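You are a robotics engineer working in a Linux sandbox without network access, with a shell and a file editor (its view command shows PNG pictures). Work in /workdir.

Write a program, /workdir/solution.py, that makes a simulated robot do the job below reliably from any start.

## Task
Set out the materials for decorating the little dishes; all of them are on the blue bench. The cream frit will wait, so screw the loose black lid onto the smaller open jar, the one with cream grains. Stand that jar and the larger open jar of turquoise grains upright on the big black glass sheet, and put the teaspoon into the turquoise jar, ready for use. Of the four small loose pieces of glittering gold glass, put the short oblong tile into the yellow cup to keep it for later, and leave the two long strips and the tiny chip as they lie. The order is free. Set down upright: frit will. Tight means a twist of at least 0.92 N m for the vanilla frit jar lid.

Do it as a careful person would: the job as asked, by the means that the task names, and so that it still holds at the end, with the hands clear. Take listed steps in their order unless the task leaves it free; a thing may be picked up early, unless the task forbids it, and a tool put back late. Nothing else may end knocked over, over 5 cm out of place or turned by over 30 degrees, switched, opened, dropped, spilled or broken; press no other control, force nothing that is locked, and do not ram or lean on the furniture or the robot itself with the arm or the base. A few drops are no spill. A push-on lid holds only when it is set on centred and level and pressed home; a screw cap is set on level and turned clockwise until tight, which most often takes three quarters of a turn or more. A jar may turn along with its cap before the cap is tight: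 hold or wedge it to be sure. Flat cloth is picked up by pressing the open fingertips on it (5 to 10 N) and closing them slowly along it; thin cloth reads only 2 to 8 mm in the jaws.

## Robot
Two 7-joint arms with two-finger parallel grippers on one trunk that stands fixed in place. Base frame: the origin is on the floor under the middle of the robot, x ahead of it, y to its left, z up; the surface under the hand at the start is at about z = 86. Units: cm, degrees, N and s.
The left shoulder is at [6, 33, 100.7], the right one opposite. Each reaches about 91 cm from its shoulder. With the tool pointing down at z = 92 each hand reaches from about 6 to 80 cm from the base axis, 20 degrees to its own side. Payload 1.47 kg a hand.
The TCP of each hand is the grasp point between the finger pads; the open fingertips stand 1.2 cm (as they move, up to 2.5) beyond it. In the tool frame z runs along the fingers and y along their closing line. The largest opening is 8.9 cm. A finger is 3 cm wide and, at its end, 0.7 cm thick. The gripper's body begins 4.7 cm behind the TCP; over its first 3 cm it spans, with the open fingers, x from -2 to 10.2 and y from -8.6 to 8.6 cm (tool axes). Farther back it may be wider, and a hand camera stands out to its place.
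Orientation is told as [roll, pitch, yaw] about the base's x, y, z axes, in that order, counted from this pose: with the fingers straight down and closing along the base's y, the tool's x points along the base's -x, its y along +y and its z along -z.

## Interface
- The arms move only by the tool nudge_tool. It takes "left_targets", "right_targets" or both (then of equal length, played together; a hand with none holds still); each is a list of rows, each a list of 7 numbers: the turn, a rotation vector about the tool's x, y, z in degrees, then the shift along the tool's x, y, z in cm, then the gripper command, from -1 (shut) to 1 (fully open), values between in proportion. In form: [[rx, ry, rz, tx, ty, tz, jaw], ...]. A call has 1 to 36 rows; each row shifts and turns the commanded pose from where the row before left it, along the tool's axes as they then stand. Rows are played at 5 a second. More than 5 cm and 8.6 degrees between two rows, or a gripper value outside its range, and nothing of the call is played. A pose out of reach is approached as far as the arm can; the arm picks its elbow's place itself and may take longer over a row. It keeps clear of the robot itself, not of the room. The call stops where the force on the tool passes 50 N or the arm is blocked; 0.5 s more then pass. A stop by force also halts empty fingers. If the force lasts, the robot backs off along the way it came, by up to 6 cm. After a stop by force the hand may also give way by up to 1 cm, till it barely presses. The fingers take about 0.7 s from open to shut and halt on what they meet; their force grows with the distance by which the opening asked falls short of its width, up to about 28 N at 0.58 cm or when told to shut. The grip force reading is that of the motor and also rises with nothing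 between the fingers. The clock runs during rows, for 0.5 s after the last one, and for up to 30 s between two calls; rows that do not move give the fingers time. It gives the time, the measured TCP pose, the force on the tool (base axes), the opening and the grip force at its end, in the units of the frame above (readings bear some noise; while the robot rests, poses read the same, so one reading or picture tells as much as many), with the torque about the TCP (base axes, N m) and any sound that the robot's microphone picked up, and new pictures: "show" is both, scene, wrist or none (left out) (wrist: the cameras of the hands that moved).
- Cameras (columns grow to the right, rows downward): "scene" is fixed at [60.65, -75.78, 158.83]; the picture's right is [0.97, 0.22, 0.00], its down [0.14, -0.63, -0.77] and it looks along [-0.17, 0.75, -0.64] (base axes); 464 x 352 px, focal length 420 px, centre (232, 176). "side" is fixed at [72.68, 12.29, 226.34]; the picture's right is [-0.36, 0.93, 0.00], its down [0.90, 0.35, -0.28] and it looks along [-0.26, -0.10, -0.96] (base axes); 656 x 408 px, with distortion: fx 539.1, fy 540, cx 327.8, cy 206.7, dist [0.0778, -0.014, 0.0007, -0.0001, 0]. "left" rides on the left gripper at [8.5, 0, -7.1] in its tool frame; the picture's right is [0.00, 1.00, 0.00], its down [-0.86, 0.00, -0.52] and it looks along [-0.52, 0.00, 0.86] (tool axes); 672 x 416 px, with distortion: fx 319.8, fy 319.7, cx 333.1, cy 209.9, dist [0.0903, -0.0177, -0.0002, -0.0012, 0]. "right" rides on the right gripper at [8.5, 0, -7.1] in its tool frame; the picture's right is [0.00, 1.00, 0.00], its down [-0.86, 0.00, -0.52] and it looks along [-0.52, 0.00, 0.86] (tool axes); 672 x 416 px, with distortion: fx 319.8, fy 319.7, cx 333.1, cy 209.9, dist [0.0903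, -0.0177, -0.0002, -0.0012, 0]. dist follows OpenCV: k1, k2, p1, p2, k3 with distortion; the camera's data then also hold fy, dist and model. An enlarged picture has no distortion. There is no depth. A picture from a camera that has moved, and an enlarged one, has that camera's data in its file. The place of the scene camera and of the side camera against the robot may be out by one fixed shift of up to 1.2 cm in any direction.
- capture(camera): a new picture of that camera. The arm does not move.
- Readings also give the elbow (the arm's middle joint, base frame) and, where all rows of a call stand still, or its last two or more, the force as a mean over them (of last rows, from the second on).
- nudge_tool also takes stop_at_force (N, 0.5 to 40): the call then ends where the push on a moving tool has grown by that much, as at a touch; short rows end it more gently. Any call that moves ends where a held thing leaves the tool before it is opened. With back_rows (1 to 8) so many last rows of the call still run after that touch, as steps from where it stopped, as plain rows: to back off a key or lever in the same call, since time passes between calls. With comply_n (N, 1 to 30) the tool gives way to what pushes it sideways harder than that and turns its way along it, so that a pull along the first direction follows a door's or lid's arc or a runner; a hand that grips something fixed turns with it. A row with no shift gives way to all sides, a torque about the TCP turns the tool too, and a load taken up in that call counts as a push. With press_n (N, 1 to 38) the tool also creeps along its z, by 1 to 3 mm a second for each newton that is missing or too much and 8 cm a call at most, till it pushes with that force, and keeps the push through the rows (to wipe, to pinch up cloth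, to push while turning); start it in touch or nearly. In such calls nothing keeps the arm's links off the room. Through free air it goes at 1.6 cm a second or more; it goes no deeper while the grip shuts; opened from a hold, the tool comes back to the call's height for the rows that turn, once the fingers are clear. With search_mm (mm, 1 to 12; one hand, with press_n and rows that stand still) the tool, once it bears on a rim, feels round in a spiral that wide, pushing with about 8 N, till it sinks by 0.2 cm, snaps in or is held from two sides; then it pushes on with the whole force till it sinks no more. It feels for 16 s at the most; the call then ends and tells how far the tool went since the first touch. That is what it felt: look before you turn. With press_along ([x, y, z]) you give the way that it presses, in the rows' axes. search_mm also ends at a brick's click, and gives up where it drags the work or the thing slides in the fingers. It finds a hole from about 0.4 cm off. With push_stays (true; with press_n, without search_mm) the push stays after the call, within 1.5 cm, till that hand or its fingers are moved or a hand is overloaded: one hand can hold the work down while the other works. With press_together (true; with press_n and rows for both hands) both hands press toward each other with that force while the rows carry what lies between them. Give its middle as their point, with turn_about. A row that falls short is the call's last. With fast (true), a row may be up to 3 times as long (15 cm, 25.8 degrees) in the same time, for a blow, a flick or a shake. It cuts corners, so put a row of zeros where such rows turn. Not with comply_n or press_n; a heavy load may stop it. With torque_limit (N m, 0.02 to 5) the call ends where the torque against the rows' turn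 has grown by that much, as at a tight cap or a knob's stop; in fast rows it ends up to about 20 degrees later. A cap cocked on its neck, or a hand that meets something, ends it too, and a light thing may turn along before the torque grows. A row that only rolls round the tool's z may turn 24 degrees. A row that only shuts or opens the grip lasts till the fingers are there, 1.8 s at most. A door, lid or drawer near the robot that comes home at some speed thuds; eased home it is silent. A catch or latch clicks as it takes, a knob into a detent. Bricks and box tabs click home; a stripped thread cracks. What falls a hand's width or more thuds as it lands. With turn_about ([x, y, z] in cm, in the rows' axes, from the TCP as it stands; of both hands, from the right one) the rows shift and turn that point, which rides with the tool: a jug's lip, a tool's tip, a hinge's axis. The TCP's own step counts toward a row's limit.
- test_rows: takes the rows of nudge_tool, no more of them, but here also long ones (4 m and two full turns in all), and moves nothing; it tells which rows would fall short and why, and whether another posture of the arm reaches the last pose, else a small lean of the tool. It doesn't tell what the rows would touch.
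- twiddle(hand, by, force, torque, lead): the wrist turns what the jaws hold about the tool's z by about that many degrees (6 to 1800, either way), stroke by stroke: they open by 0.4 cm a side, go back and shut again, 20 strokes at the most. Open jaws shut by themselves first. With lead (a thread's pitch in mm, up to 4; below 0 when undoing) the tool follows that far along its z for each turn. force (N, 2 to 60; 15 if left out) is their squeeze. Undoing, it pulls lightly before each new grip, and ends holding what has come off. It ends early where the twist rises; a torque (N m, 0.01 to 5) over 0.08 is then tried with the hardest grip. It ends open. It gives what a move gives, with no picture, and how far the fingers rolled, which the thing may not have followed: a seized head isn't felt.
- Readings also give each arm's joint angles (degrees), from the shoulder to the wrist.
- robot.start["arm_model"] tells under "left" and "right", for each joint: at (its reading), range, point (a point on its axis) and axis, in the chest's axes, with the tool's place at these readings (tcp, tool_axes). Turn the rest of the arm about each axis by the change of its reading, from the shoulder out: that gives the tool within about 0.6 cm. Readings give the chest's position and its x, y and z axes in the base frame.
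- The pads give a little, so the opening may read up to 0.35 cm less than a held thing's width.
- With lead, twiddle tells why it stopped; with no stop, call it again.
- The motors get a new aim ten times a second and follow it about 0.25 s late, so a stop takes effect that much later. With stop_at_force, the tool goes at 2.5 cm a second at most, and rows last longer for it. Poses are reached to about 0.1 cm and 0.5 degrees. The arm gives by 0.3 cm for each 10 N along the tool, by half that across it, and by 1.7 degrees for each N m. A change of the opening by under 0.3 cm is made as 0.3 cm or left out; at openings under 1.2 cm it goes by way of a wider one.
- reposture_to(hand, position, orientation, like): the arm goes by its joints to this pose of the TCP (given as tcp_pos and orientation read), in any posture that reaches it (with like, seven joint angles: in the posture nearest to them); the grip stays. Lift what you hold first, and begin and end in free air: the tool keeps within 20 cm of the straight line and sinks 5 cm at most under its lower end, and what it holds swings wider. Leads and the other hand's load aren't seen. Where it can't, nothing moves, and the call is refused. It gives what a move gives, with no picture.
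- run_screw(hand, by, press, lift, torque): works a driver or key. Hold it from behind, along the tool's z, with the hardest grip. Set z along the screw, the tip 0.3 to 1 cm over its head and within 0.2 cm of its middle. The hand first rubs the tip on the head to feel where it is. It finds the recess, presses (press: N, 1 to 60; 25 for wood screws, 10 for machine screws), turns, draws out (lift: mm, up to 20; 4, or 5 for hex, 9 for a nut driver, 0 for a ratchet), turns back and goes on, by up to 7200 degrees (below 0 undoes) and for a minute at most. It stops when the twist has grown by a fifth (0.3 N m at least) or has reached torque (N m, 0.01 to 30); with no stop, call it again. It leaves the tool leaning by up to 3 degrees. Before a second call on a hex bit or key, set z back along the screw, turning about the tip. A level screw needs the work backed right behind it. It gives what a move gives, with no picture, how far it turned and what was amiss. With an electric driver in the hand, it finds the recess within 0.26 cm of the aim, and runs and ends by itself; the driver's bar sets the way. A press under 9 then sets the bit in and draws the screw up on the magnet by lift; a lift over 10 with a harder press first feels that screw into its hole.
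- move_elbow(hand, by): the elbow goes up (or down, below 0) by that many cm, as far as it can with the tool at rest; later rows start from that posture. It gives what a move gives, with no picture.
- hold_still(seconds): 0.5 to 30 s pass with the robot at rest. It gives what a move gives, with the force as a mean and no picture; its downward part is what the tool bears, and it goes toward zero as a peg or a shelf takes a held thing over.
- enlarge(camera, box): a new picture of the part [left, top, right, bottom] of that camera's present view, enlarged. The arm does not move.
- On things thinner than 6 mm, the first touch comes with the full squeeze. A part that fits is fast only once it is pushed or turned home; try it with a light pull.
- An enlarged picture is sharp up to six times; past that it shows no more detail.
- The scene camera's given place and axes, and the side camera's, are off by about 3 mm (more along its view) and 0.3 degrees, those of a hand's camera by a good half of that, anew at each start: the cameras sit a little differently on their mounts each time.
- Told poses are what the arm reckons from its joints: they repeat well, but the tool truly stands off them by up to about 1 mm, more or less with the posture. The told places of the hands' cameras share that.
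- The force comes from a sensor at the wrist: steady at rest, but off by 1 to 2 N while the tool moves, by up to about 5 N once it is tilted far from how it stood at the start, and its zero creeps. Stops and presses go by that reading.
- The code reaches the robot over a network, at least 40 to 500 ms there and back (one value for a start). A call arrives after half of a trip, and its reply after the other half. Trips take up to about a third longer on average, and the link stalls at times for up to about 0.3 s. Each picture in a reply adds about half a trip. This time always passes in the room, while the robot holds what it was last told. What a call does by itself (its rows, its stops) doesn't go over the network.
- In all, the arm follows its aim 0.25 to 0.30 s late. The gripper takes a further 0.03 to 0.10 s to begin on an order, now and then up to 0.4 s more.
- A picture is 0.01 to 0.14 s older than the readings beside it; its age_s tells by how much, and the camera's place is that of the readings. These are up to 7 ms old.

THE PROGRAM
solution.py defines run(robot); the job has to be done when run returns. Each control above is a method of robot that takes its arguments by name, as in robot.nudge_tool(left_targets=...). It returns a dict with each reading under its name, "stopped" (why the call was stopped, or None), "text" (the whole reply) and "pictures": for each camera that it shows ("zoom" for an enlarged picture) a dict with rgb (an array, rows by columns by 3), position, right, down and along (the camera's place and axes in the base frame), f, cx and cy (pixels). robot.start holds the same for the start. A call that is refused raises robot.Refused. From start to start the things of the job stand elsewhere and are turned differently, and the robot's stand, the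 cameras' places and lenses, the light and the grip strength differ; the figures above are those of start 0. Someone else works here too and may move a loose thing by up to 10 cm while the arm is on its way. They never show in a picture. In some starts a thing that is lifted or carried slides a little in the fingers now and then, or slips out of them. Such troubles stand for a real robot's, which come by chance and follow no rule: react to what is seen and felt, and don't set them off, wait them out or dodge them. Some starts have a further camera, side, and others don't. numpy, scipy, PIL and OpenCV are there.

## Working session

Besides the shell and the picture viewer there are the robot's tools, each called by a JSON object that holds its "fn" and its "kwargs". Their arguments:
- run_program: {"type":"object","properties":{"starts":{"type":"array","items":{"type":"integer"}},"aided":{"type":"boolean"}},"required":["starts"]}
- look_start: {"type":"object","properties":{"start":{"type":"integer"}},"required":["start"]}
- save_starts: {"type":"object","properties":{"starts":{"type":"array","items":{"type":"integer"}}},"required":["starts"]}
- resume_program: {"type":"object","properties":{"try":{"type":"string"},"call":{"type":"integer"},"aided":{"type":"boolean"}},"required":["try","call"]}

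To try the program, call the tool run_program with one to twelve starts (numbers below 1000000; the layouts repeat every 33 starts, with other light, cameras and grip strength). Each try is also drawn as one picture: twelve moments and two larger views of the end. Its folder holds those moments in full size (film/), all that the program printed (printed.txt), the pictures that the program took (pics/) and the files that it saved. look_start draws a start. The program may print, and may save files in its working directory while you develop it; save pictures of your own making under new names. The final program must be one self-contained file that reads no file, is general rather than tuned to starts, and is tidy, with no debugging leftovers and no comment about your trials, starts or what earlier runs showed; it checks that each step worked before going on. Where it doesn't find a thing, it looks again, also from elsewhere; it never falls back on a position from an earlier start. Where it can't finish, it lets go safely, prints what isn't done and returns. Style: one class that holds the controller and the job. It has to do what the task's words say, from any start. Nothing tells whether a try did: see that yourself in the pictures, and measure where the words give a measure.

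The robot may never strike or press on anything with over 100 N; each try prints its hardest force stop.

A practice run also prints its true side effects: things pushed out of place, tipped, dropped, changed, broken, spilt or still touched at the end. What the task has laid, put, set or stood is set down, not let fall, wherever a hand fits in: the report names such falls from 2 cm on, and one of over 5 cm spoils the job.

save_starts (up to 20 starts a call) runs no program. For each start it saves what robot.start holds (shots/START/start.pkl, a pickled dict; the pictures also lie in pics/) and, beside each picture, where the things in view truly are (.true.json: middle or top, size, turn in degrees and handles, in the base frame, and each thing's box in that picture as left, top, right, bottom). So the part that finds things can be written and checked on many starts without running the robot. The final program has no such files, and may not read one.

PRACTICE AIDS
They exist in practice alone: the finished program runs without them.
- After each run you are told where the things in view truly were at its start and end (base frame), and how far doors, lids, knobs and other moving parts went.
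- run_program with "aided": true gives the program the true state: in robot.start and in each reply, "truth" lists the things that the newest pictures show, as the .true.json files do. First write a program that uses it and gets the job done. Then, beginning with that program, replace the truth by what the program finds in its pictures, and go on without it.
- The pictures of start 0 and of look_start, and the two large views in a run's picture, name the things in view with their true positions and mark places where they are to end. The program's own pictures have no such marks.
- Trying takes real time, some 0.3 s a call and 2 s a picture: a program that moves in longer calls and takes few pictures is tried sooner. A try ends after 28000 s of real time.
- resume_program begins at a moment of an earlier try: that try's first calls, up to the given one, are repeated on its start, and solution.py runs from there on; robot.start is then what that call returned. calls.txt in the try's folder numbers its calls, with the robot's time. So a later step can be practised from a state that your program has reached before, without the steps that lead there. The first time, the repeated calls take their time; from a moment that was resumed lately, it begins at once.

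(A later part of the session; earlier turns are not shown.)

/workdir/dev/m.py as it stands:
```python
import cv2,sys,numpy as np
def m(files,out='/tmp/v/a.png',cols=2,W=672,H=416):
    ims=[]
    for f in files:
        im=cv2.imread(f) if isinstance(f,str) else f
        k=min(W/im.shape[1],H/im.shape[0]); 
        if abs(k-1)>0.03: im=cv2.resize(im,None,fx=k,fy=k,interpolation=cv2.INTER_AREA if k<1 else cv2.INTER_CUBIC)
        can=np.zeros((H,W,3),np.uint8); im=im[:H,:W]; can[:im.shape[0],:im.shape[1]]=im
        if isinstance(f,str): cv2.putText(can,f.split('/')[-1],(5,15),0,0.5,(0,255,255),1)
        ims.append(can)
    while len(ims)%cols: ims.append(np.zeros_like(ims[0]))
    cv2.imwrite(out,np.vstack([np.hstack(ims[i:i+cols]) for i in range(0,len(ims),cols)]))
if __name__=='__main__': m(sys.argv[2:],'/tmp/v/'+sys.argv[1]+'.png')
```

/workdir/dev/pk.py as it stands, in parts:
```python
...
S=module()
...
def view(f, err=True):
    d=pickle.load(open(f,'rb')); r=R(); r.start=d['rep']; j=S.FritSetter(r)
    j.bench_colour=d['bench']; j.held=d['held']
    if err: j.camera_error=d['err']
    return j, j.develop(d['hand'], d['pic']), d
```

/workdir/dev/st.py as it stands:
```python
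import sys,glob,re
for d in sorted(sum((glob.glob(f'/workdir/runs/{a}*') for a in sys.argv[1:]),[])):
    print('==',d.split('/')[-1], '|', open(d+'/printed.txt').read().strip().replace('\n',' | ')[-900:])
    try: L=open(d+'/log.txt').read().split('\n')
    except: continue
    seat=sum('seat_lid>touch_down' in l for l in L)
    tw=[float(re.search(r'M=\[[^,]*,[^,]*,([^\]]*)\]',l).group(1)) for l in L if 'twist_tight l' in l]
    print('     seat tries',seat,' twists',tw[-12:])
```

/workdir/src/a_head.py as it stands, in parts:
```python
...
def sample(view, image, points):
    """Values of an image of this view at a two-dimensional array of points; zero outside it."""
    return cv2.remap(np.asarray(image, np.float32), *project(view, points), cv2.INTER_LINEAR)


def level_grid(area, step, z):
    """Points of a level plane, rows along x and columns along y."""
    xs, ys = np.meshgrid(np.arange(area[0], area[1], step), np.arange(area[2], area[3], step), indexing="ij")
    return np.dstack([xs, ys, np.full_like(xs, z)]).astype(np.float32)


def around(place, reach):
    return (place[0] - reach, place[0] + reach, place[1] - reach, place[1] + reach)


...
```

```bash
cd /workdir && cat src/c_vision.py; cat dev/trace.py; cat dev/lg.sh
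```

```text
    # ---------------------------------------------------------------- seeing

    def develop(self, hand, picture):
        """Add to a hand camera's picture its colours, taken against the blue of the bench, and where the fingers are."""
        view = dict(picture)
        rgb = cv2.GaussianBlur(np.float32(picture["rgb"]), (0, 0), 0.7) + 8
        blue = (rgb[..., 2] > 1.15 * rgb[..., :2].max(axis=2)) & (rgb[..., 2] > 60)
        if hand not in self.bench_colour or blue.mean() > 0.3:
            self.bench_colour[hand] = np.median(rgb[blue] if blue.any() else rgb.reshape(-1, 3), axis=0)
        view["colour"] = rgb / self.bench_colour[hand]
        red, green, light = np.moveaxis(np.log(view["colour"]), 2, 0)
        red, green = red - light, green - light
        grain = np.sqrt(cv2.blur((light - cv2.blur(light, (7, 7))) ** 2, (5, 5)))
        view["not bench"] = ramp(np.maximum(red, green), 0.12, 0.38)
        view["yellow"] = ramp(red, 1.05, 1.5)
        shine = view["colour"][..., 0] - 1.9 * view["colour"][..., 2]
        brightest = np.maximum(cv2.dilate(cv2.blur(shine, (3, 3)), np.ones((7, 7))), 0.25)
        view["gold"] = ramp(shine / brightest, 0.25, 0.65) * view["yellow"]
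        view["turquoise"] = ramp(green - red, 0.1, 0.25) * ramp(green, 0.25, 0.4)
        view["cream"] = ramp(red, 0.55, 0.7) * ramp(red, 1.4, 1.1) * ramp(light, -1.6, -1.3) * ramp(grain, 0.04, 0.09)
        view["plain dark"] = (ramp(abs(red - 0.5), 0.3, 0.2) * ramp(light, -0.2, -0.4) * ramp(grain, 0.12, 0.06))
        view["black"] = ramp(light, -1.0, -1.3) * ramp(red, 1.3, 1.0)
        view["free"] = np.ones(red.shape, np.float32)
        position, axes = self.pose(hand)
        for box in hand_boxes(self.width(hand))[:6]:
            grown = np.array(box) + np.tile([-0.25, 0.25], 3)
            pixels = np.column_stack(project(view, position + box_points(grown, 0.8) @ axes.T))
            pixels = pixels[pixels[:, 1] > 0]
            if len(pixels) > 2:
                cv2.fillConvexPoly(view["free"], cv2.convexHull(np.int32(pixels)), 0.0)
        view["position"] = np.array(view["position"]) - axes[:, :2] @ self.camera_error.get(hand, np.zeros(2))
        return view

    def on_sheet(self, place, margin=0.0):
        return self.sheet is not None and cv2.pointPolygonTest(self.sheet, tuple(map(float, place)), True) > margin

    def foot_height(self, name):
        """The height of what a thing stands on: the sheet if it was last seen there, else the bench."""
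        return BENCH + GLASS * (name in self.things and self.on_sheet(self.things[name]["place"]))

    def bare_ground(self, views, ground):
        """Places where the views show the black "sheet" or the "bench", and how far around each it is bare."""
        step = 0.3
        grid = level_grid(WORK_AREA, step, BENCH + GLASS)
        bare, gold = np.zeros((2, *grid.shape[:2]), bool)
        for view in views:
            seen = sample(view, (view["black"] if ground == "sheet" else 1 - view["not bench"]) * view["free"], grid) > 0.5
            for *place, radius, top in self.obstacles(()):
                scale = (view["position"][2] - BENCH) / (view["position"][2] - top)
                hidden = view["position"][:2] + scale * (place - view["position"][:2])
                seen &= np.linalg.norm(grid[..., :2] - hidden, axis=2) > scale * radius
            bare |= seen
            gold |= sample(view, view["gold"], grid) > 0.3
        bare = cv2.morphologyEx(np.uint8(bare), cv2.MORPH_CLOSE, np.ones((4, 4)))
        _, labels, stats, _ = cv2.connectedComponentsWithStats(cv2.morphologyEx(bare, cv2.MORPH_OPEN, np.ones((9, 9))))
        sizes = stats[:, cv2.CC_STAT_AREA] * (np.minimum(stats[:, 2], stats[:, 3]) * step > 10.5)
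        sizes[0] = 0
        if sizes.max() * step ** 2 < 250:
            return np.zeros((0, 2)), np.zeros(0)
        bare = labels == sizes.argmax()
        if ground == "sheet":
            self.sheet = cv2.convexHull(np.vstack([grid[bare, :2], *([] if self.sheet is None else self.sheet)]))
        bare &= cv2.dilate(np.uint8(gold), np.ones((9, 9))) == 0
        reach = cv2.distanceTransform(np.pad(np.uint8(bare), 1), cv2.DIST_L2, 5)[1:-1, 1:-1] * step
        return np.float64(grid[bare][:, :2]), reach[bare]

    @staticmethod
    def clear_of_gold(tile, heading, opening):
        """How far along the tile the fingers should stand to keep off the other pieces of gold glass."""
        along, across = offsets(5.0, 0.05)
        middle = at(tile["place"] + tile.get("shift", 0), BENCH + 2 * GLASS)
        gold = sample(tile["view"], tile["view"]["gold"], middle + along[..., None] * unit(heading) + across[..., None] * unit(heading + 90))
        others = (gold > 0.5) & ((abs(along) > TILE_LENGTH / 2 + 0.15) | (abs(across) > TILE_WIDTH / 2 + 0.15))
        gap = cv2.distanceTransform(np.uint8(~others), cv2.DIST_L2, 5) * 0.05
        track = (abs(across) > TILE_WIDTH / 2) & (abs(across) < opening / 2 + 0.75)
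        return max(np.arange(-1.0, 1.01, 0.1), key=lambda shift: min(gap[track & (abs(along - shift) < 1.5)].min(), 0.5) - 0.1 * abs(shift))

    @staticmethod
    def shows_tile_in(cup):
        """Whether the cup's plain floor shows the edges and the glitter of something that lies on it."""
        x, y = offsets(1.9, 0.1)
        red = np.log(sample(cup["view"], cup["view"]["colour"][..., 0], at(cup["place"], BENCH + 0.5) + np.dstack([x, y, 0 * x])) + 0.01)
        detail = cv2.GaussianBlur(red, (0, 0), 0.8) - cv2.GaussianBlur(red, (0, 0), 3.0)
        return np.percentile(abs(detail[np.hypot(x, y) < 1.9]), 92) > 0.052

    @staticmethod
    def shows_handle_in(jar):
        """Whether the two edges of a handle lean out over the jar's rim, on the side away from the camera."""
        view = jar["view"]
        colour = np.log(view["colour"] + 0.1)
        along, across = np.meshgrid(np.arange(1.0, 3.9, 0.05), np.arange(-0.6, 0.61, 0.05), indexing="ij")
        away = np.degrees(np.arctan2(*(jar["place"] - view["position"][:2])[::-1]))
        for heading in away + np.arange(-48, 49, 3):
            rim = at(jar["place"], BENCH + GLASS + ROUND["turquoise"]["height"]) + 2.8 * unit(heading)
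            points = rim + along[..., None] * (0.31 * unit(heading) + 0.95 * UP) + across[..., None] * unit(heading + 90)
            strip = gaussian_filter1d(sample(view, colour, points), 3, axis=0)
            lengthwise, crosswise = ((slope ** 2).sum(axis=2) for slope in np.gradient(strip, axis=(0, 1)))
            edge = ((crosswise - 4 * lengthwise) / (crosswise + 4 * lengthwise + 0.001)).mean(axis=0)
            if min(edge[across[0] < -0.2].max(), edge[across[0] > 0.2].max()) > 0.45:
                return True
        return False

    def find(self, view, name, area=WORK_AREA):
        """Where this view shows the named thing, as a dict with its "place" and the "score" of the match; else None."""
        if name == "tile":
            return self.find_tile(view, area)
        if name == "spoon":
            return self.find_spoon(view, area)
        return self.find_round(view, name, area)

    def find_round(self, view, name, area):
        """Search for the thing's circle where the colours suit it, then fit the circle."""
        step = 0.15
        radius, height = ROUND[name]["circle"]
        area = np.array(area) + [-7, 7, -7, 7]
        grid = level_grid(area, step, self.foot_height(name) + height)
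        x, y = offsets(6.0, step)
        distance = np.hypot(x, y) + 1e-6

        def share(colour, z, inner, outer):
            plane = level_grid(area, step, self.foot_height(name) + z)
            part = (distance > inner) & (distance < outer)
            seen = mean_under(sample(view, view["free"], plane), part)
            return mean_under(sample(view, view[colour] * view["free"], plane), part) / np.maximum(seen, 0.5)

        if name == "cup":
            suits = ramp(share("yellow", height, 0, 3.0), 0.55, 0.85)
        elif name == "turquoise":
            suits = ramp(share("turquoise", 4.0, 0, 3.5), 0.04, 0.2)
        elif name == "vanilla":
            suits = ramp(share("cream", 3.0, 0, 3.2), 0.12, 0.4) * ramp(share("plain dark", 9.4, 0, 3.0), 0.7, 0.5)
        elif name == "closed":
            suits = ramp(share("plain dark", height, 0, 2.8), 0.55, 0.8) * ramp(share("cream", 2.5, 0, 3.6), 0.01, 0.05)
        else:
            suits = ramp(share("plain dark", height, 0, 2.8), 0.55, 0.8) * ramp(share("plain dark", height, 4.3, 5.5), 0.6, 0.35)
        flat = cv2.GaussianBlur(sample(view, np.log(view["colour"] + 0.2), grid), (0, 0), 0.7)
        free = cv2.erode(sample(view, view["free"], grid), np.ones((5, 5))) > 0.99
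        along_x, along_y = np.gradient(flat, axis=(0, 1))
        tensor = [(along_x * along_x).sum(2), (along_x * along_y).sum(2), (along_y * along_y).sum(2)]
        weight = free / (tensor[0] + tensor[2] + 0.004)
        band = abs(distance - radius) < (0.25 if "ring" in ROUND[name] else 0.15)
        roundness = sum(cv2.filter2D(np.float32(part * weight), -1, np.float32(band * turn / distance ** 2 / band.sum()))
                        for part, turn in zip(tensor, (x * x - y * y, 4 * x * y, y * y - x * x)))
        score = (roundness * suits)[40:-40, 40:-40].copy()
        for _ in range(3):
            row, column = np.unravel_index(score.argmax(), score.shape)
            if score[row, column] < 0.12:
                break
            found = self.fit_circle(view, name, grid[row + 40, column + 40])
            if found:
                return dict(found, score=found["score"] * float(suits[row + 40, column + 40]))
            score[max(row - 5, 0):row + 6, max(column - 5, 0):column + 6] = 0
        return None

    @staticmethod
    def fit_circle(view, name, centre, least=0.5):
        """Fit the thing's circle near a centre, ray by ray; None unless that share of it is seen."""
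        radius, ring = ROUND[name]["circle"][0], ROUND[name].get("ring")
        rays = np.array([unit(angle) for angle in range(0, 360, 4)])
        step = 0.02
        steps = np.arange(-45, 46) * step
        centre, design = np.array(centre, float), np.column_stack([rays[:, :2], np.ones(len(rays))])
        for window in (0.45, 0.3, 0.2):
            points = centre + rays[:, None] * (radius + steps)[None, :, None]
            lines = gaussian_filter1d(sample(view, view["colour"], points), 2.0, axis=1)
            lines = gaussian_filter1d(lines, 0.7, axis=0, mode="wrap")
            if ring:
                line = ring * (lines[..., 0] - 0.35 * lines[..., 2])
                response = line - (np.roll(line, 16, axis=1) + np.roll(line, -16, axis=1)) / 2
                response = gaussian_filter1d(response, 3.0, axis=1)
            else:
                response = np.linalg.norm(np.roll(lines, 5, axis=1) - np.roll(lines, -5, axis=1), axis=2) / 2
            inside = abs(steps) <= window
            peak = response[:, inside].argmax(axis=1)
            miss = steps[inside][peak]
            usable = ((response[:, inside].max(axis=1) > 0.035) & (abs(miss) < window - step)
                      & (sample(view, view["free"], points[:, 30:61]).min(axis=1) > 0.99))
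            fit = np.zeros(3)
            for scale in (0.4, 0.25, 0.15, 0.12, 0.12):
                weight = usable * np.maximum(1 - ((miss - design @ fit) / scale) ** 2, 0) ** 2
                fit = np.linalg.solve(design.T * weight @ design + np.diag([0.1, 0.1, 6.0]), design.T * weight @ miss)
            centre[:2] += fit[:2]
        share = float(np.mean(usable & (abs(miss - design @ fit) < 0.12)))
        if share < least or abs(fit[2]) > 0.17:
            return None
        return dict(place=centre[:2], score=share)

    def find_spoon(self, view, area):
        """Look for the spoon as something that is not bench, and on the black sheet as something bright."""
        matches = [self.match_spoon(view, area, view["not bench"])]
        if self.sheet is not None:
            (x0, y0), (x1, y1) = self.sheet.min(axis=(0, 1)) - 5, self.sheet.max(axis=(0, 1)) + 5
            area = (max(area[0], x0), min(area[1], x1), max(area[2], y0), min(area[3], y1))
            if area[0] < area[1] and area[2] < area[3]:
                centimetre = view["f"] / (view["position"][2] - BENCH)
                light = np.uint8(np.clip(150 + 50 * np.log(view["colour"][..., 1]), 0, 255))
                bright = ramp(cv2.subtract(light, cv2.medianBlur(light, 2 * int(3.2 * centimetre) + 1)) / 50, 0.3, 0.6)
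                bright = cv2.morphologyEx(np.float32(bright), cv2.MORPH_CLOSE, np.ones((int(0.7 * centimetre),) * 2))
                sheet = cv2.medianBlur(np.uint8(255 * view["not bench"]), 2 * int(3.2 * centimetre) + 1) > 128
                matches.append(self.match_spoon(view, area, np.where(sheet, bright, view["not bench"])))
        return max(filter(None, matches), key=lambda match: match["score"], default=None)

    @staticmethod
    def match_spoon(view, area, odd):
        """Match the spoon's outline against what is odd in the view; "heading" points from the handle to the bowl."""
        def outline(along, across):
            half = np.interp(along, *SPOON_OUTLINE, left=-9, right=-9)
            beyond = np.maximum(abs(across) - np.maximum(half, 0), abs(along) - SPOON_LENGTH / 2)
            inner = abs(across) < np.maximum(half - 0.1, 0.15 * (half > 0))
            return inner & (along < 2.2), inner & (along >= 2.2), (beyond > 0.5) & (beyond < 1.3)

        step = 0.25
        grid = level_grid(np.array(area) + [-9, 9, -9, 9], step, BENCH + 0.7)
        steel = odd * (1 - view["yellow"]) * view["free"]
        other = odd * view["free"] + 0.4 * (1 - view["free"])
        flat, beside = sample(view, steel, grid), sample(view, other, grid)
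        x, y = offsets(8.5, step)
        best = (0.0, None, None)
        for heading in range(0, 360, 6):
            c, s, _ = unit(heading)
            handle, bowl, margin = outline(x * c + y * s, y * c - x * s)
            score = np.minimum(mean_under(flat, handle) + 0.15, mean_under(flat, bowl)) - 1.5 * mean_under(beside, margin)
            cell = np.unravel_index(score.argmax(), score.shape)
            if score[cell] > best[0]:
                best = (score[cell], grid[cell], heading)
        if best[0] < 0.3:
            return None
        along, across = np.meshgrid(np.arange(-8.4, 8.5, 0.1), np.arange(-2.8, 2.85, 0.1), indexing="ij")
        handle, bowl, margin = outline(along, across)
        beyond = ~(handle | bowl) & (abs(across) < np.interp(along, *SPOON_OUTLINE) + 0.6) & (abs(along) < 7.7)
        height = np.interp(along, [-7, -5, 2, 7], [0.2, 0.3, 1.1, 1.1])

        def cover(pose, image=steel):
            points = (at(pose, BENCH) + along[..., None] * unit(pose[2]) + across[..., None] * unit(pose[2] + 90)
                      + height[..., None] * UP)
            return sample(view, image, points)

        start = np.array([*best[1][:2], best[2]], float)
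        weights = 2.0 * handle + bowl - beyond
        pose = minimize(lambda p: -(cover(p) * weights).sum(), start, method="Nelder-Mead",
                        options=dict(initial_simplex=start + np.vstack([np.zeros(3), np.diag([0.3, 0.3, 3])]),
                                     xatol=0.02, fatol=0.5)).x
        seen = cover(pose)
        score = min(seen[handle].mean() + 0.15, seen[bowl].mean()) - 1.5 * cover(pose, other)[margin].mean()
        return dict(place=pose[:2], heading=wrap(pose[2]), score=float(score)) if score > 0.45 else None

    def find_tile(self, view, area):
        """Match a gold oblong of the tile's size that has little gold about it; "heading" is along its length."""
        def beyond(along, across):
            return np.maximum(abs(along) - TILE_LENGTH / 2, abs(across) - TILE_WIDTH / 2)

        step, top = 0.1, BENCH + 2 * GLASS
        gold = view["gold"] * view["free"]
        coarse = level_grid(area, 0.4, top)
        x, y = offsets(3.2, 0.4)
        flat = sample(view, gold, coarse)
        likely = mean_under(flat, np.hypot(x, y) < 1.0) - mean_under(flat, abs(np.hypot(x, y) - 2.6) < 0.6)
        x, y = offsets(2.5, step)
        best = (0.0, None, None)
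        for _ in range(4):
            row, column = np.unravel_index(likely.argmax(), likely.shape)
            if likely[row, column] < 0.25:
                break
            likely[max(row - 4, 0):row + 5, max(column - 4, 0):column + 5] = 0
            grid = level_grid(around(coarse[row, column], 5.0), step, top)
            flat = sample(view, gold, grid)
            for heading in range(0, 180, 6):
                c, s, _ = unit(heading)
                out = beyond(x * c + y * s, y * c - x * s)
                score = (mean_under(flat, out < -0.1) - mean_under(flat, (out > 0.2) & (out < 0.7)))[25:-25, 25:-25]
                cell = np.unravel_index(score.argmax(), score.shape)
                if score[cell] > best[0]:
                    best = (score[cell], grid[25:-25, 25:-25][cell], heading)
        if best[0] < 0.62:
            return None
        along, across = offsets(2.0, 0.04)
        weights = -np.tanh(beyond(along, across) / 0.06) * (abs(beyond(along, across)) < 0.3)

        def cover(pose):
            return sample(view, gold, at(pose, top) + along[..., None] * unit(pose[2]) + across[..., None] * unit(pose[2] + 90))

        start = np.array([*best[1][:2], best[2]], float)
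        pose = minimize(lambda p: -(cover(p) * weights).sum(), start, method="Nelder-Mead",
                        options=dict(initial_simplex=start + np.vstack([np.zeros(3), np.diag([0.1, 0.1, 3])]),
                                     xatol=0.005, fatol=0.1)).x
        return dict(place=pose[:2], heading=wrap(pose[2]), score=float(best[0]))



# ---- development tracing
LIMIT = 10
SHORT={'frit cup':'cup','vanilla frit jar lid':'lid','turquoise frit jar':'tur','vanilla frit jar':'van','teaspoon':'spn','dichroic glass tile':'tile'}
class Traced:
    def __init__(s, robot):
        s.r = robot; s.start = robot.start; s.Refused = robot.Refused; s.f = open('log.txt', 'w'); s.n = 0; s.job = None; s.views = 0
    def log(s, *a):
        print(*a, file=s.f, flush=True)
    def __getattr__(s, name):
        def call(**kw):
            import sys
            fr = sys._getframe(1); chain = []
            while fr and fr.f_code.co_name != 'run':
                chain.append(fr.f_code.co_name); fr = fr.f_back
            try: rep = getattr(s.r, name)(**kw)
            except s.Refused as e:
                s.log('REFUSED', name, e); raise
            s.n += 1
            where = '>'.join([c for c in chain[::-1] if c not in ('play','move','rest','look','stand_jar') and c[0] != '<'][-3:])
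            if 'clock' in rep:
                h = kw.get('hand') or ('left' if 'left_targets' in kw else 'right')
                s.log(f"{s.n} {rep['clock']} {where} {h[0]} n{len(kw.get(h+'_targets',[]))} p={rep[h+'_tcp_pos']} o={rep[h+'_orientation']} F={rep[h+'_wrist_force']} M={rep[h+'_moment']} w={rep[h+'_gripper_width']} g={rep[h+'_grasp_force']} q7={rep[h+'_joint angles'][6]:.0f} {('STOP '+str(rep['stopped'])[:90]) if rep['stopped'] else ''}".replace(', ', ','))
                for ln in rep['text'].split('\n'):
                    if not ln.startswith(('left_', 'right_', 'chest', 'clock', 'left joints', 'right joints', 'stopped in')) and 'mean' not in ln: s.log('     |', ln[:200])
            else:
                s.log(s.n, where, name, kw, ' '.join(f"{SHORT[t['name']]}{t['centre']}/{t['yaw']:.0f}/{t['tilt']}".replace(', ', ',') for t in rep.get('truth', []) if t['name'] in SHORT))
            return rep
        return call


def run(robot):
    import pickle
    t = Traced(robot); job = FritSetter(t)
    find = job.find
    def logged(view, name, area=WORK_AREA):
        f = find(view, name, area)
        t.log('        find', name, f and {k: np.round(v, 2).tolist() for k, v in f.items()}); return f
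    job.find = logged
    develop = job.develop
    def kept(hand, picture):
        pickle.dump(dict(pic=picture, hand=hand, rep={k: v for k, v in job.reading.items() if k not in ('pictures', 'truth')}, held=job.held, err=job.camera_error, bench=job.bench_colour), open(f'v{t.n:03d}_{hand}.pkl', 'wb'))
        return develop(hand, picture)
    job.develop = kept
    free = job.free_hands; count = []
    def freed():
        t.log('FREE HANDS'); free(); count.append(1)
        if len(count) > LIMIT: raise SystemExit
    job.free_hands = freed
    try: job.run()
    except SystemExit: print("aborted")
    finally: t.log('camera error', job.camera_error)
#!/bin/bash
# lg.sh run from to [findname]
awk -v a=$2 -v b=$3 -v f="${4:-NONE}" '/^[0-9]+ /{n=$1} n>=a && n<=b { if ($1=="find") { if ($2 ~ f) print } else print }' /workdir/runs/$1/log.txt | sed -e 's/stopped in row \([0-9]*\) ([a-z]* hand): /r\1 /' -e 's/the force on the tool changed.*/touch/' -e "s/capture {'camera': '[a-z]*'}/CAP/" -e 's/locate>sight/L>s/' | cut -c1-${W:-215}
```

```bash
cd /workdir && python3 dev/st.py 026 | cut -c1-220; ls runs/026_start122 | head -80
```

```text
== 026_start112 | The job is done.
     seat tries 3  twists [0.01, 0.06, 0.04, 0.07, 0.0, 0.66, 1.09, 1.25]
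== 026_start113 | The job is done.
     seat tries 3  twists [0.06, 0.06, 0.06, 0.05, -0.02, 0.89, 1.11, 1.27]
== 026_start114 | Setback in put_spoon: the spoon slipped out of the fingers | Setback in put_spoon: the spoon slipped out of the fingers | Setback in put_spoon: row 1 steps farther than a row can; nothing moved | Setbac
     seat tries 1  twists [0.06, 0.04, 0.05, 0.05, -0.01, 0.36, 0.97, 0.89, 0.98, 1.17]
== 026_start115 | The job is done.
     seat tries 2  twists [0.01, 0.06, 0.03, 0.05, 0.0, 0.07, 0.71, 1.07, 1.22]
== 026_start116 | The job is done.
     seat tries 1  twists [0.04, 0.03, 0.4, 1.02, 0.79, 0.77, -0.01, 0.69, 0.75, 0.93, 1.13, 1.31]
== 026_start117 | Setback in keep_tile: the tile slipped out of the fingers | Setback in stand_turquoise: the turquoise slipped out of the fingers | Setback in stand_vanilla: the closed slipped out of the fingers | The j
     seat tries 2  twists [0.05, 0.04, 0.07, -0.01, 0.02, 0.03, 0.76, 0.69, 0.86, -0.01, 1.07, 1.18]
== 026_start118 | The job is done.
     seat tries 4  twists [0.05, 0.04, 0.05, 0.0, 0.04, 0.01, -0.05, 0.0, 0.11, 0.93, 1.24]
== 026_start119 | The job is done.
     seat tries 1  twists [0.06, 0.08, 0.07, 0.06, 0.01, 0.13, 1.05, 1.21]
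== 026_start120 | The job is done.
     seat tries 2  twists [0.08, 0.01, 0.06, 0.06, 0.0, 0.07, 0.3, 0.92, 0.81, 0.96, 1.2]
== 026_start121 | The job is done.
     seat tries 1  twists [0.01, 0.01, -0.01, -0.01, -0.01, 0.03, 0.24, 1.12, 1.21]
== 026_start122 | Setback in keep_tile: the tile slipped out of the fingers | While freeing the left hand: the left hand was stopped: stopped in row 1 (left hand): the held thing left the tool; the commanded pose is now 
     seat tries 2  twists [0.07, 0.05, 0.05, 0.05, 0.0, 0.06, 0.05, 0.82, 1.17]
== 026_start123 | Setback in stand_turquoise: the turquoise slipped out of the fingers | Setback in put_spoon: the spoon slipped out of the fingers | Setback in put_spoon: the right hand fell short of its aim | Setback i
     seat tries 2  twists [0.06, 0.06, 0.06, -0.01, 0.05, 0.12, 0.97, 1.02, 0.93, 0.56, 0.96, 1.21]
calls.txt
film
film.png
log.txt
pics
printed.txt
solution.py
v000_left.pkl
v000_right.pkl
v005_left.pkl
v007_left.pkl
v019_left.pkl
v023_left.pkl
v025_left.pkl
v027_left.pkl
v038_left.pkl
v043_left.pkl
v045_left.pkl
v047_left.pkl
v058_right.pkl
v061_right.pkl
v063_right.pkl
v074_right.pkl
v078_right.pkl
v088_right.pkl
v098_right.pkl
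v100_right.pkl
v102_right.pkl
v104_right.pkl
v106_right.pkl
v110_left.pkl
v112_left.pkl
v120_left.pkl
v135_left.pkl
v147_left.pkl
v174_left.pkl
v177_left.pkl
v187_left.pkl
v191_left.pkl
v193_left.pkl
v204_left.pkl
v208_left.pkl
v210_left.pkl
v212_left.pkl
v223_left.pkl
v228_left.pkl
v230_left.pkl
v232_left.pkl
v243_left.pkl
v247_left.pkl
v249_left.pkl
v251_left.pkl
v262_left.pkl
v266_left.pkl
v268_left.pkl
v270_left.pkl
v281_left.pkl
v286_left.pkl
v288_left.pkl
v290_left.pkl
```

```bash
cd /workdir && W=200 dev/lg.sh 026_start122 1 58 'tile'
```

```text
1 12.0 take_turn>to_viewpoint>fly r n36 p=[35.52,-55.51,120.57] o=[0.0,-0.3,96.3] F=[-0.1,0.3,0.1] M=[-0.05,-0.02,0.0] w=8.88 g=0.0 q7=53 
2 14.2 take_turn>to_viewpoint>fly r n8 p=[36.04,-62.04,119.98] o=[0.1,0.0,45.0] F=[0.1,-0.1,0.3] M=[0.02,0.02,0.0] w=8.88 g=0.0 q7=94 
3 15.7 keep_tile>set_jaws l n2 p=[30.0,11.29,126.46] o=[0.0,0.0,0.0] F=[0.3,-0.2,-0.1] M=[0.03,0.04,0.0] w=2.36 g=0.0 q7=-137 
4 19.7 L>s>fly l n17 p=[66.1,8.8,97.02] o=[-0.1,-0.1,54.6] F=[0.3,-0.5,-0.3] M=[0.08,0.04,0.0] w=2.36 g=0.1 q7=-108 
5 take_tile>L>s CAP 
        find tile {'place': [66.27, 8.55], 'heading': 56.96, 'score': 0.88}
6 26.1 L>s>fly l n26 p=[66.2,8.61,97.09] o=[0.3,0.0,-123.1] F=[-0.1,-0.3,0.0] M=[0.04,0.0,0.01] w=2.36 g=0.0 q7=66 
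7 take_tile>L>s CAP 
        find tile {'place': [66.39, 8.83], 'heading': 56.99, 'score': 0.88}
8 29.0 keep_tile>take_tile>pinch l n9 p=[66.79,9.37,90.1] o=[0.1,0.0,-123.1] F=[0.1,-0.2,-0.1] M=[0.04,0.03,0.01] w=2.36 g=0.0 q7=63 
9 30.2 keep_tile>take_tile>pinch l n3 p=[66.79,9.37,90.12] o=[0.1,0.0,-123.1] F=[0.1,-0.2,-0.1] M=[0.03,0.02,0.01] w=2.36 g=0.0 q7=63 
10 33.3 take_tile>pinch>touch_down l n17 p=[66.76,9.38,88.81] o=[0.1,0.0,-123.1] F=[0.1,0.0,0.6] M=[0.03,0.05,0.02] w=2.36 g=0.0 q7=63 STOP r12 touch
11 34.4 pinch>grasp>set_jaws l n2 p=[66.79,9.39,88.89] o=[0.1,0.0,-123.1] F=[0.0,0.2,1.8] M=[0.02,0.07,0.0] w=1.8 g=9.7 q7=63 
12 35.2 take_tile>pinch>grasp l n1 p=[66.79,9.38,88.89] o=[0.1,0.0,-123.1] F=[0.2,0.1,2.3] M=[0.04,0.05,0.0] w=1.8 g=9.1 q7=63 
13 36.6 keep_tile>take_tile>pinch l n4 p=[66.73,9.43,90.62] o=[0.1,0.0,-123.1] F=[0.2,-0.4,-0.1] M=[0.05,0.04,0.0] w=1.8 g=9.3 q7=64 
14 37.9 keep_tile>skim>lift_elbow l n0 p=[66.73,9.29,90.68] o=[0.1,0.0,-123.2] F=[0.4,-0.2,0.1] M=[0.01,0.08,0.01] w=1.36 g=0.0 q7=72 
     | left hand out of reach, approached as far as the arm can: row 1
FREE HANDS
15 38.6 freed>free_hands>withdraw l n9 p=[66.75,9.38,91.2] o=[0.1,0.0,-123.1] F=[0.1,-0.2,0.2] M=[0.03,0.03,0.0] w=1.36 g=0.0 q7=72 STOP r1 the held thing left the tool; the commanded pose is now the 
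16 39.6 take_turn>to_viewpoint>fly r n2 p=[36.05,-62.01,119.99] o=[0.1,0.0,45.1] F=[-0.3,-0.1,0.4] M=[0.01,-0.04,0.0] w=8.88 g=0.1 q7=94 
17 40.7 keep_tile>set_jaws l n2 p=[66.75,9.38,91.2] o=[0.1,0.0,-123.1] F=[0.2,-0.3,0.3] M=[0.04,0.04,0.0] w=2.36 g=0.0 q7=72 
18 45.1 L>s>fly l n19 p=[26.21,24.97,101.94] o=[0.1,0.0,-123.1] F=[0.2,-0.2,0.1] M=[0.04,0.03,-0.01] w=2.36 g=0.0 q7=89 
19 tile_is_kept>L>s CAP 
20 52.7 surveys>to_viewpoint>fly l n33 p=[34.95,12.0,126.92] o=[-0.1,0.1,0.2] F=[0.2,-0.4,0.0] M=[0.06,0.04,0.0] w=2.36 g=0.1 q7=-116 
21 54.9 to_viewpoint>unwind>reposture l n0 p=[34.95,11.95,126.96] o=[0.1,-0.2,-0.2] F=[-0.5,-0.5,0.1] M=[0.04,0.0,-0.01] w=2.36 g=0.0 q7=-140 
22 55.9 to_viewpoint>unwind>fly l n2 p=[35.03,12.0,126.97] o=[-0.1,0.2,0.4] F=[0.2,-0.3,0.0] M=[0.06,0.05,0.0] w=2.36 g=0.1 q7=-140 
23 locate>search>surveys CAP 
        find tile {'place': [66.54, 8.74], 'heading': 45.83, 'score': 0.86}
24 62.0 L>s>fly l n16 p=[66.46,8.83,97.01] o=[0.1,0.1,46.1] F=[0.3,-0.4,0.2] M=[0.07,0.06,0.01] w=2.36 g=0.0 q7=-121 
25 take_tile>L>s CAP 
        find tile {'place': [66.6, 8.5], 'heading': 49.69, 'score': 0.9}
26 68.3 L>s>fly l n26 p=[66.56,8.54,96.99] o=[0.0,-0.1,-130.0] F=[0.3,-0.2,-0.3] M=[0.04,0.05,0.0] w=2.36 g=0.1 q7=55 
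27 take_tile>L>s CAP 
        find tile {'place': [66.6, 8.48], 'heading': 49.47, 'score': 0.9}
28 71.3 keep_tile>take_tile>pinch l n9 p=[66.55,8.58,90.06] o=[-0.1,-0.2,-130.5] F=[0.0,-0.5,-0.1] M=[0.07,0.01,0.0] w=2.36 g=0.1 q7=52 
29 72.5 keep_tile>take_tile>pinch l n3 p=[66.54,8.56,90.06] o=[-0.1,-0.2,-130.5] F=[-0.1,-0.3,-0.1] M=[0.05,-0.01,0.0] w=2.36 g=0.0 q7=52 
30 74.9 take_tile>pinch>touch_down l n17 p=[66.57,8.6,89.13] o=[-0.1,-0.2,-130.5] F=[0.1,-0.2,0.6] M=[0.05,0.05,0.0] w=2.36 g=0.0 q7=52 STOP r9 touch
31 75.9 pinch>grasp>set_jaws l n2 p=[66.49,8.53,89.11] o=[-0.1,-0.2,-130.5] F=[0.0,-0.5,0.6] M=[0.04,0.02,0.01] w=1.48 g=0.1 q7=52 
32 76.8 take_tile>pinch>grasp l n1 p=[66.49,8.53,89.11] o=[-0.1,-0.2,-130.5] F=[0.1,-0.4,0.5] M=[0.04,0.03,0.01] w=1.48 g=0.1 q7=52 
33 78.0 pinch>grasp>set_jaws l n2 p=[66.49,8.53,89.11] o=[-0.1,-0.2,-130.5] F=[0.0,-0.4,0.2] M=[0.06,0.01,0.01] w=2.36 g=0.1 q7=52 
FREE HANDS
34 80.7 freed>free_hands>withdraw l n10 p=[64.69,9.22,107.01] o=[-0.1,-0.1,-130.5] F=[-0.1,-0.1,-0.2] M=[0.02,0.0,0.0] w=2.36 g=0.1 q7=59 
35 81.7 take_turn>to_viewpoint>fly r n2 p=[36.01,-61.98,120.04] o=[0.1,0.0,45.1] F=[-0.1,0.2,0.1] M=[-0.03,-0.02,0.0] w=8.88 g=0.1 q7=94 
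36 82.7 keep_tile>set_jaws l n2 p=[64.69,9.21,106.99] o=[-0.1,-0.2,-130.5] F=[-0.2,-0.2,0.0] M=[0.04,-0.01,0.01] w=2.36 g=0.0 q7=59 
37 86.3 L>s>fly l n14 p=[25.98,25.13,101.93] o=[0.0,-0.1,-130.6] F=[0.1,-0.1,-0.1] M=[0.03,0.03,0.0] w=2.36 g=0.0 q7=34 
38 tile_is_kept>L>s CAP 
39 87.9 to_viewpoint>fly>lift_elbow l n0 p=[25.99,25.14,101.93] o=[0.0,0.1,-130.5] F=[0.2,-0.3,-0.2] M=[0.04,0.03,0.01] w=2.36 g=0.1 q7=53 
     | left hand out of reach, approached as far as the arm can: row 1
40 94.9 surveys>to_viewpoint>fly l n32 p=[34.96,11.95,127.09] o=[-0.1,-0.3,0.2] F=[0.0,-0.3,-0.3] M=[0.04,0.01,0.0] w=2.36 g=0.0 q7=-157 
41 98.3 to_viewpoint>unwind>reposture l n0 p=[35.01,11.96,127.05] o=[0.0,0.1,0.2] F=[0.3,-0.3,-0.1] M=[0.05,0.06,0.0] w=2.36 g=0.1 q7=-143 
42 99.4 to_viewpoint>unwind>fly l n2 p=[34.97,12.05,126.94] o=[0.1,0.2,-0.3] F=[0.2,-0.7,-0.3] M=[0.12,0.03,0.0] w=2.36 g=0.1 q7=-144 
43 locate>search>surveys CAP 
        find tile {'place': [66.72, 8.61], 'heading': 45.28, 'score': 0.82}
44 105.4 L>s>fly l n16 p=[66.75,8.54,97.02] o=[0.0,0.0,45.0] F=[0.2,-0.1,-0.4] M=[0.03,0.05,-0.01] w=2.36 g=0.1 q7=-117 
45 take_tile>L>s CAP 
        find tile {'place': [66.81, 8.37], 'heading': 50.58, 'score': 0.9}
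46 111.7 L>s>fly l n26 p=[66.84,8.25,97.05] o=[0.0,0.0,-129.6] F=[0.1,-0.2,0.1] M=[0.04,0.02,0.0] w=2.36 g=0.0 q7=61 
47 take_tile>L>s CAP 
        find tile {'place': [66.75, 8.4], 'heading': 50.53, 'score': 0.91}
48 114.6 keep_tile>take_tile>pinch l n9 p=[66.78,8.21,90.09] o=[-0.1,0.0,-129.7] F=[-0.1,-0.2,0.1] M=[0.03,0.0,0.0] w=2.36 g=0.0 q7=58 
49 115.8 keep_tile>take_tile>pinch l n3 p=[66.8,8.23,90.12] o=[0.0,0.0,-129.7] F=[0.0,-0.2,-0.1] M=[0.03,0.01,0.0] w=2.36 g=0.1 q7=58 
50 118.5 take_tile>pinch>touch_down l n17 p=[66.82,8.27,89.13] o=[0.0,0.0,-129.7] F=[-0.2,0.2,0.7] M=[0.0,-0.01,0.01] w=2.36 g=0.0 q7=58 STOP r10 touch
51 119.8 pinch>grasp>set_jaws l n2 p=[66.82,8.26,89.13] o=[0.0,0.0,-129.7] F=[-0.1,-0.3,0.3] M=[0.03,0.0,0.01] w=1.48 g=0.1 q7=58 
52 120.6 take_tile>pinch>grasp l n1 p=[66.82,8.27,89.13] o=[0.0,0.0,-129.7] F=[0.0,0.0,0.1] M=[0.0,0.01,0.01] w=1.48 g=0.0 q7=58 
53 121.8 pinch>grasp>set_jaws l n2 p=[66.82,8.26,89.13] o=[0.0,0.0,-129.7] F=[-0.2,-0.1,0.0] M=[-0.01,0.0,0.01] w=2.36 g=0.0 q7=58 
FREE HANDS
54 124.5 freed>free_hands>withdraw l n10 p=[64.61,9.09,107.01] o=[0.0,0.0,-129.7] F=[0.1,-0.3,0.0] M=[0.05,0.03,0.0] w=2.36 g=0.1 q7=63 
55 129.1 take_turn>to_viewpoint>fly l n19 p=[35.87,62.05,119.94] o=[-0.1,-0.2,-44.9] F=[0.1,-0.2,0.1] M=[0.02,0.03,0.0] w=2.36 g=0.1 q7=109 
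56 136.9 surveys>to_viewpoint>fly r n36 p=[35.15,-19.14,126.14] o=[0.1,0.0,-44.9] F=[-0.4,-0.2,0.2] M=[0.01,-0.05,0.0] w=8.88 g=0.0 q7=-102 
57 139.0 surveys>to_viewpoint>fly r n7 p=[34.94,-12.0,127.14] o=[-0.1,-0.1,0.1] F=[-0.6,0.1,0.1] M=[-0.02,-0.08,0.0] w=8.88 g=0.0 q7=-140 
58 stand_turquoise>free_spots>surveys CAP 
        find tile {'place': [66.76, 8.97], 'heading': 49.81, 'score': 0.78}
```

```bash
cd /workdir && cat dev/vv.py dev/pk.py; python3 dev/vv.py 026_start122/v007_left 026_start122/v025_left 026_start122/v027_left 026_start122/v047_left
```

```text
import sys,pickle; sys.path.insert(0,'/workdir/dev')
from m import m
m([pickle.load(open('/workdir/runs/'+f+'.pkl','rb'))['pic']['rgb'][...,::-1].copy() for f in sys.argv[1:]])
import pickle, sys, numpy as np, cv2
sys.path.insert(0,'/workdir')
import importlib.util
def module():
    import types
    m=types.ModuleType('sol')
    src=''.join(open('/workdir/src/'+f).read() for f in ('a_head.py','b_motion.py','c_vision.py','d_job.py'))
    exec(compile(src,'sol','exec'),m.__dict__); return m
S=module()
class R: pass
def view(f, err=True):
    d=pickle.load(open(f,'rb')); r=R(); r.start=d['rep']; j=S.FritSetter(r)
    j.bench_colour=d['bench']; j.held=d['held']
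    if err: j.camera_error=d['err']
    return j, j.develop(d['hand'], d['pic']), d
```

```bash
cd /workdir && cat > /tmp/top.py <<'E'
import sys; sys.path.insert(0,'/workdir/dev')
from pk import *
ims=[]
for f in sys.argv[3:]:
    j,v,d=view('/workdir/runs/'+f+'.pkl')
    g=S.level_grid(S.around((float(sys.argv[1]),float(sys.argv[2])),6),0.03,86.6)
    im=S.sample(v,v['rgb'],g)[::-1,::-1]
    go=S.sample(v,v['gold'],g)[::-1,::-1]
    ims.append(np.vstack([im[...,::-1],np.dstack([go*255]*3)]))
cv2.imwrite('/tmp/v/a.png',np.uint8(np.hstack(ims)))
E
python3 /tmp/top.py 66.5 8.5 026_start122/v007_left 026_start122/v027_left 026_start122/v047_left 026_start122/v193_left
```

```text
(no output)
```

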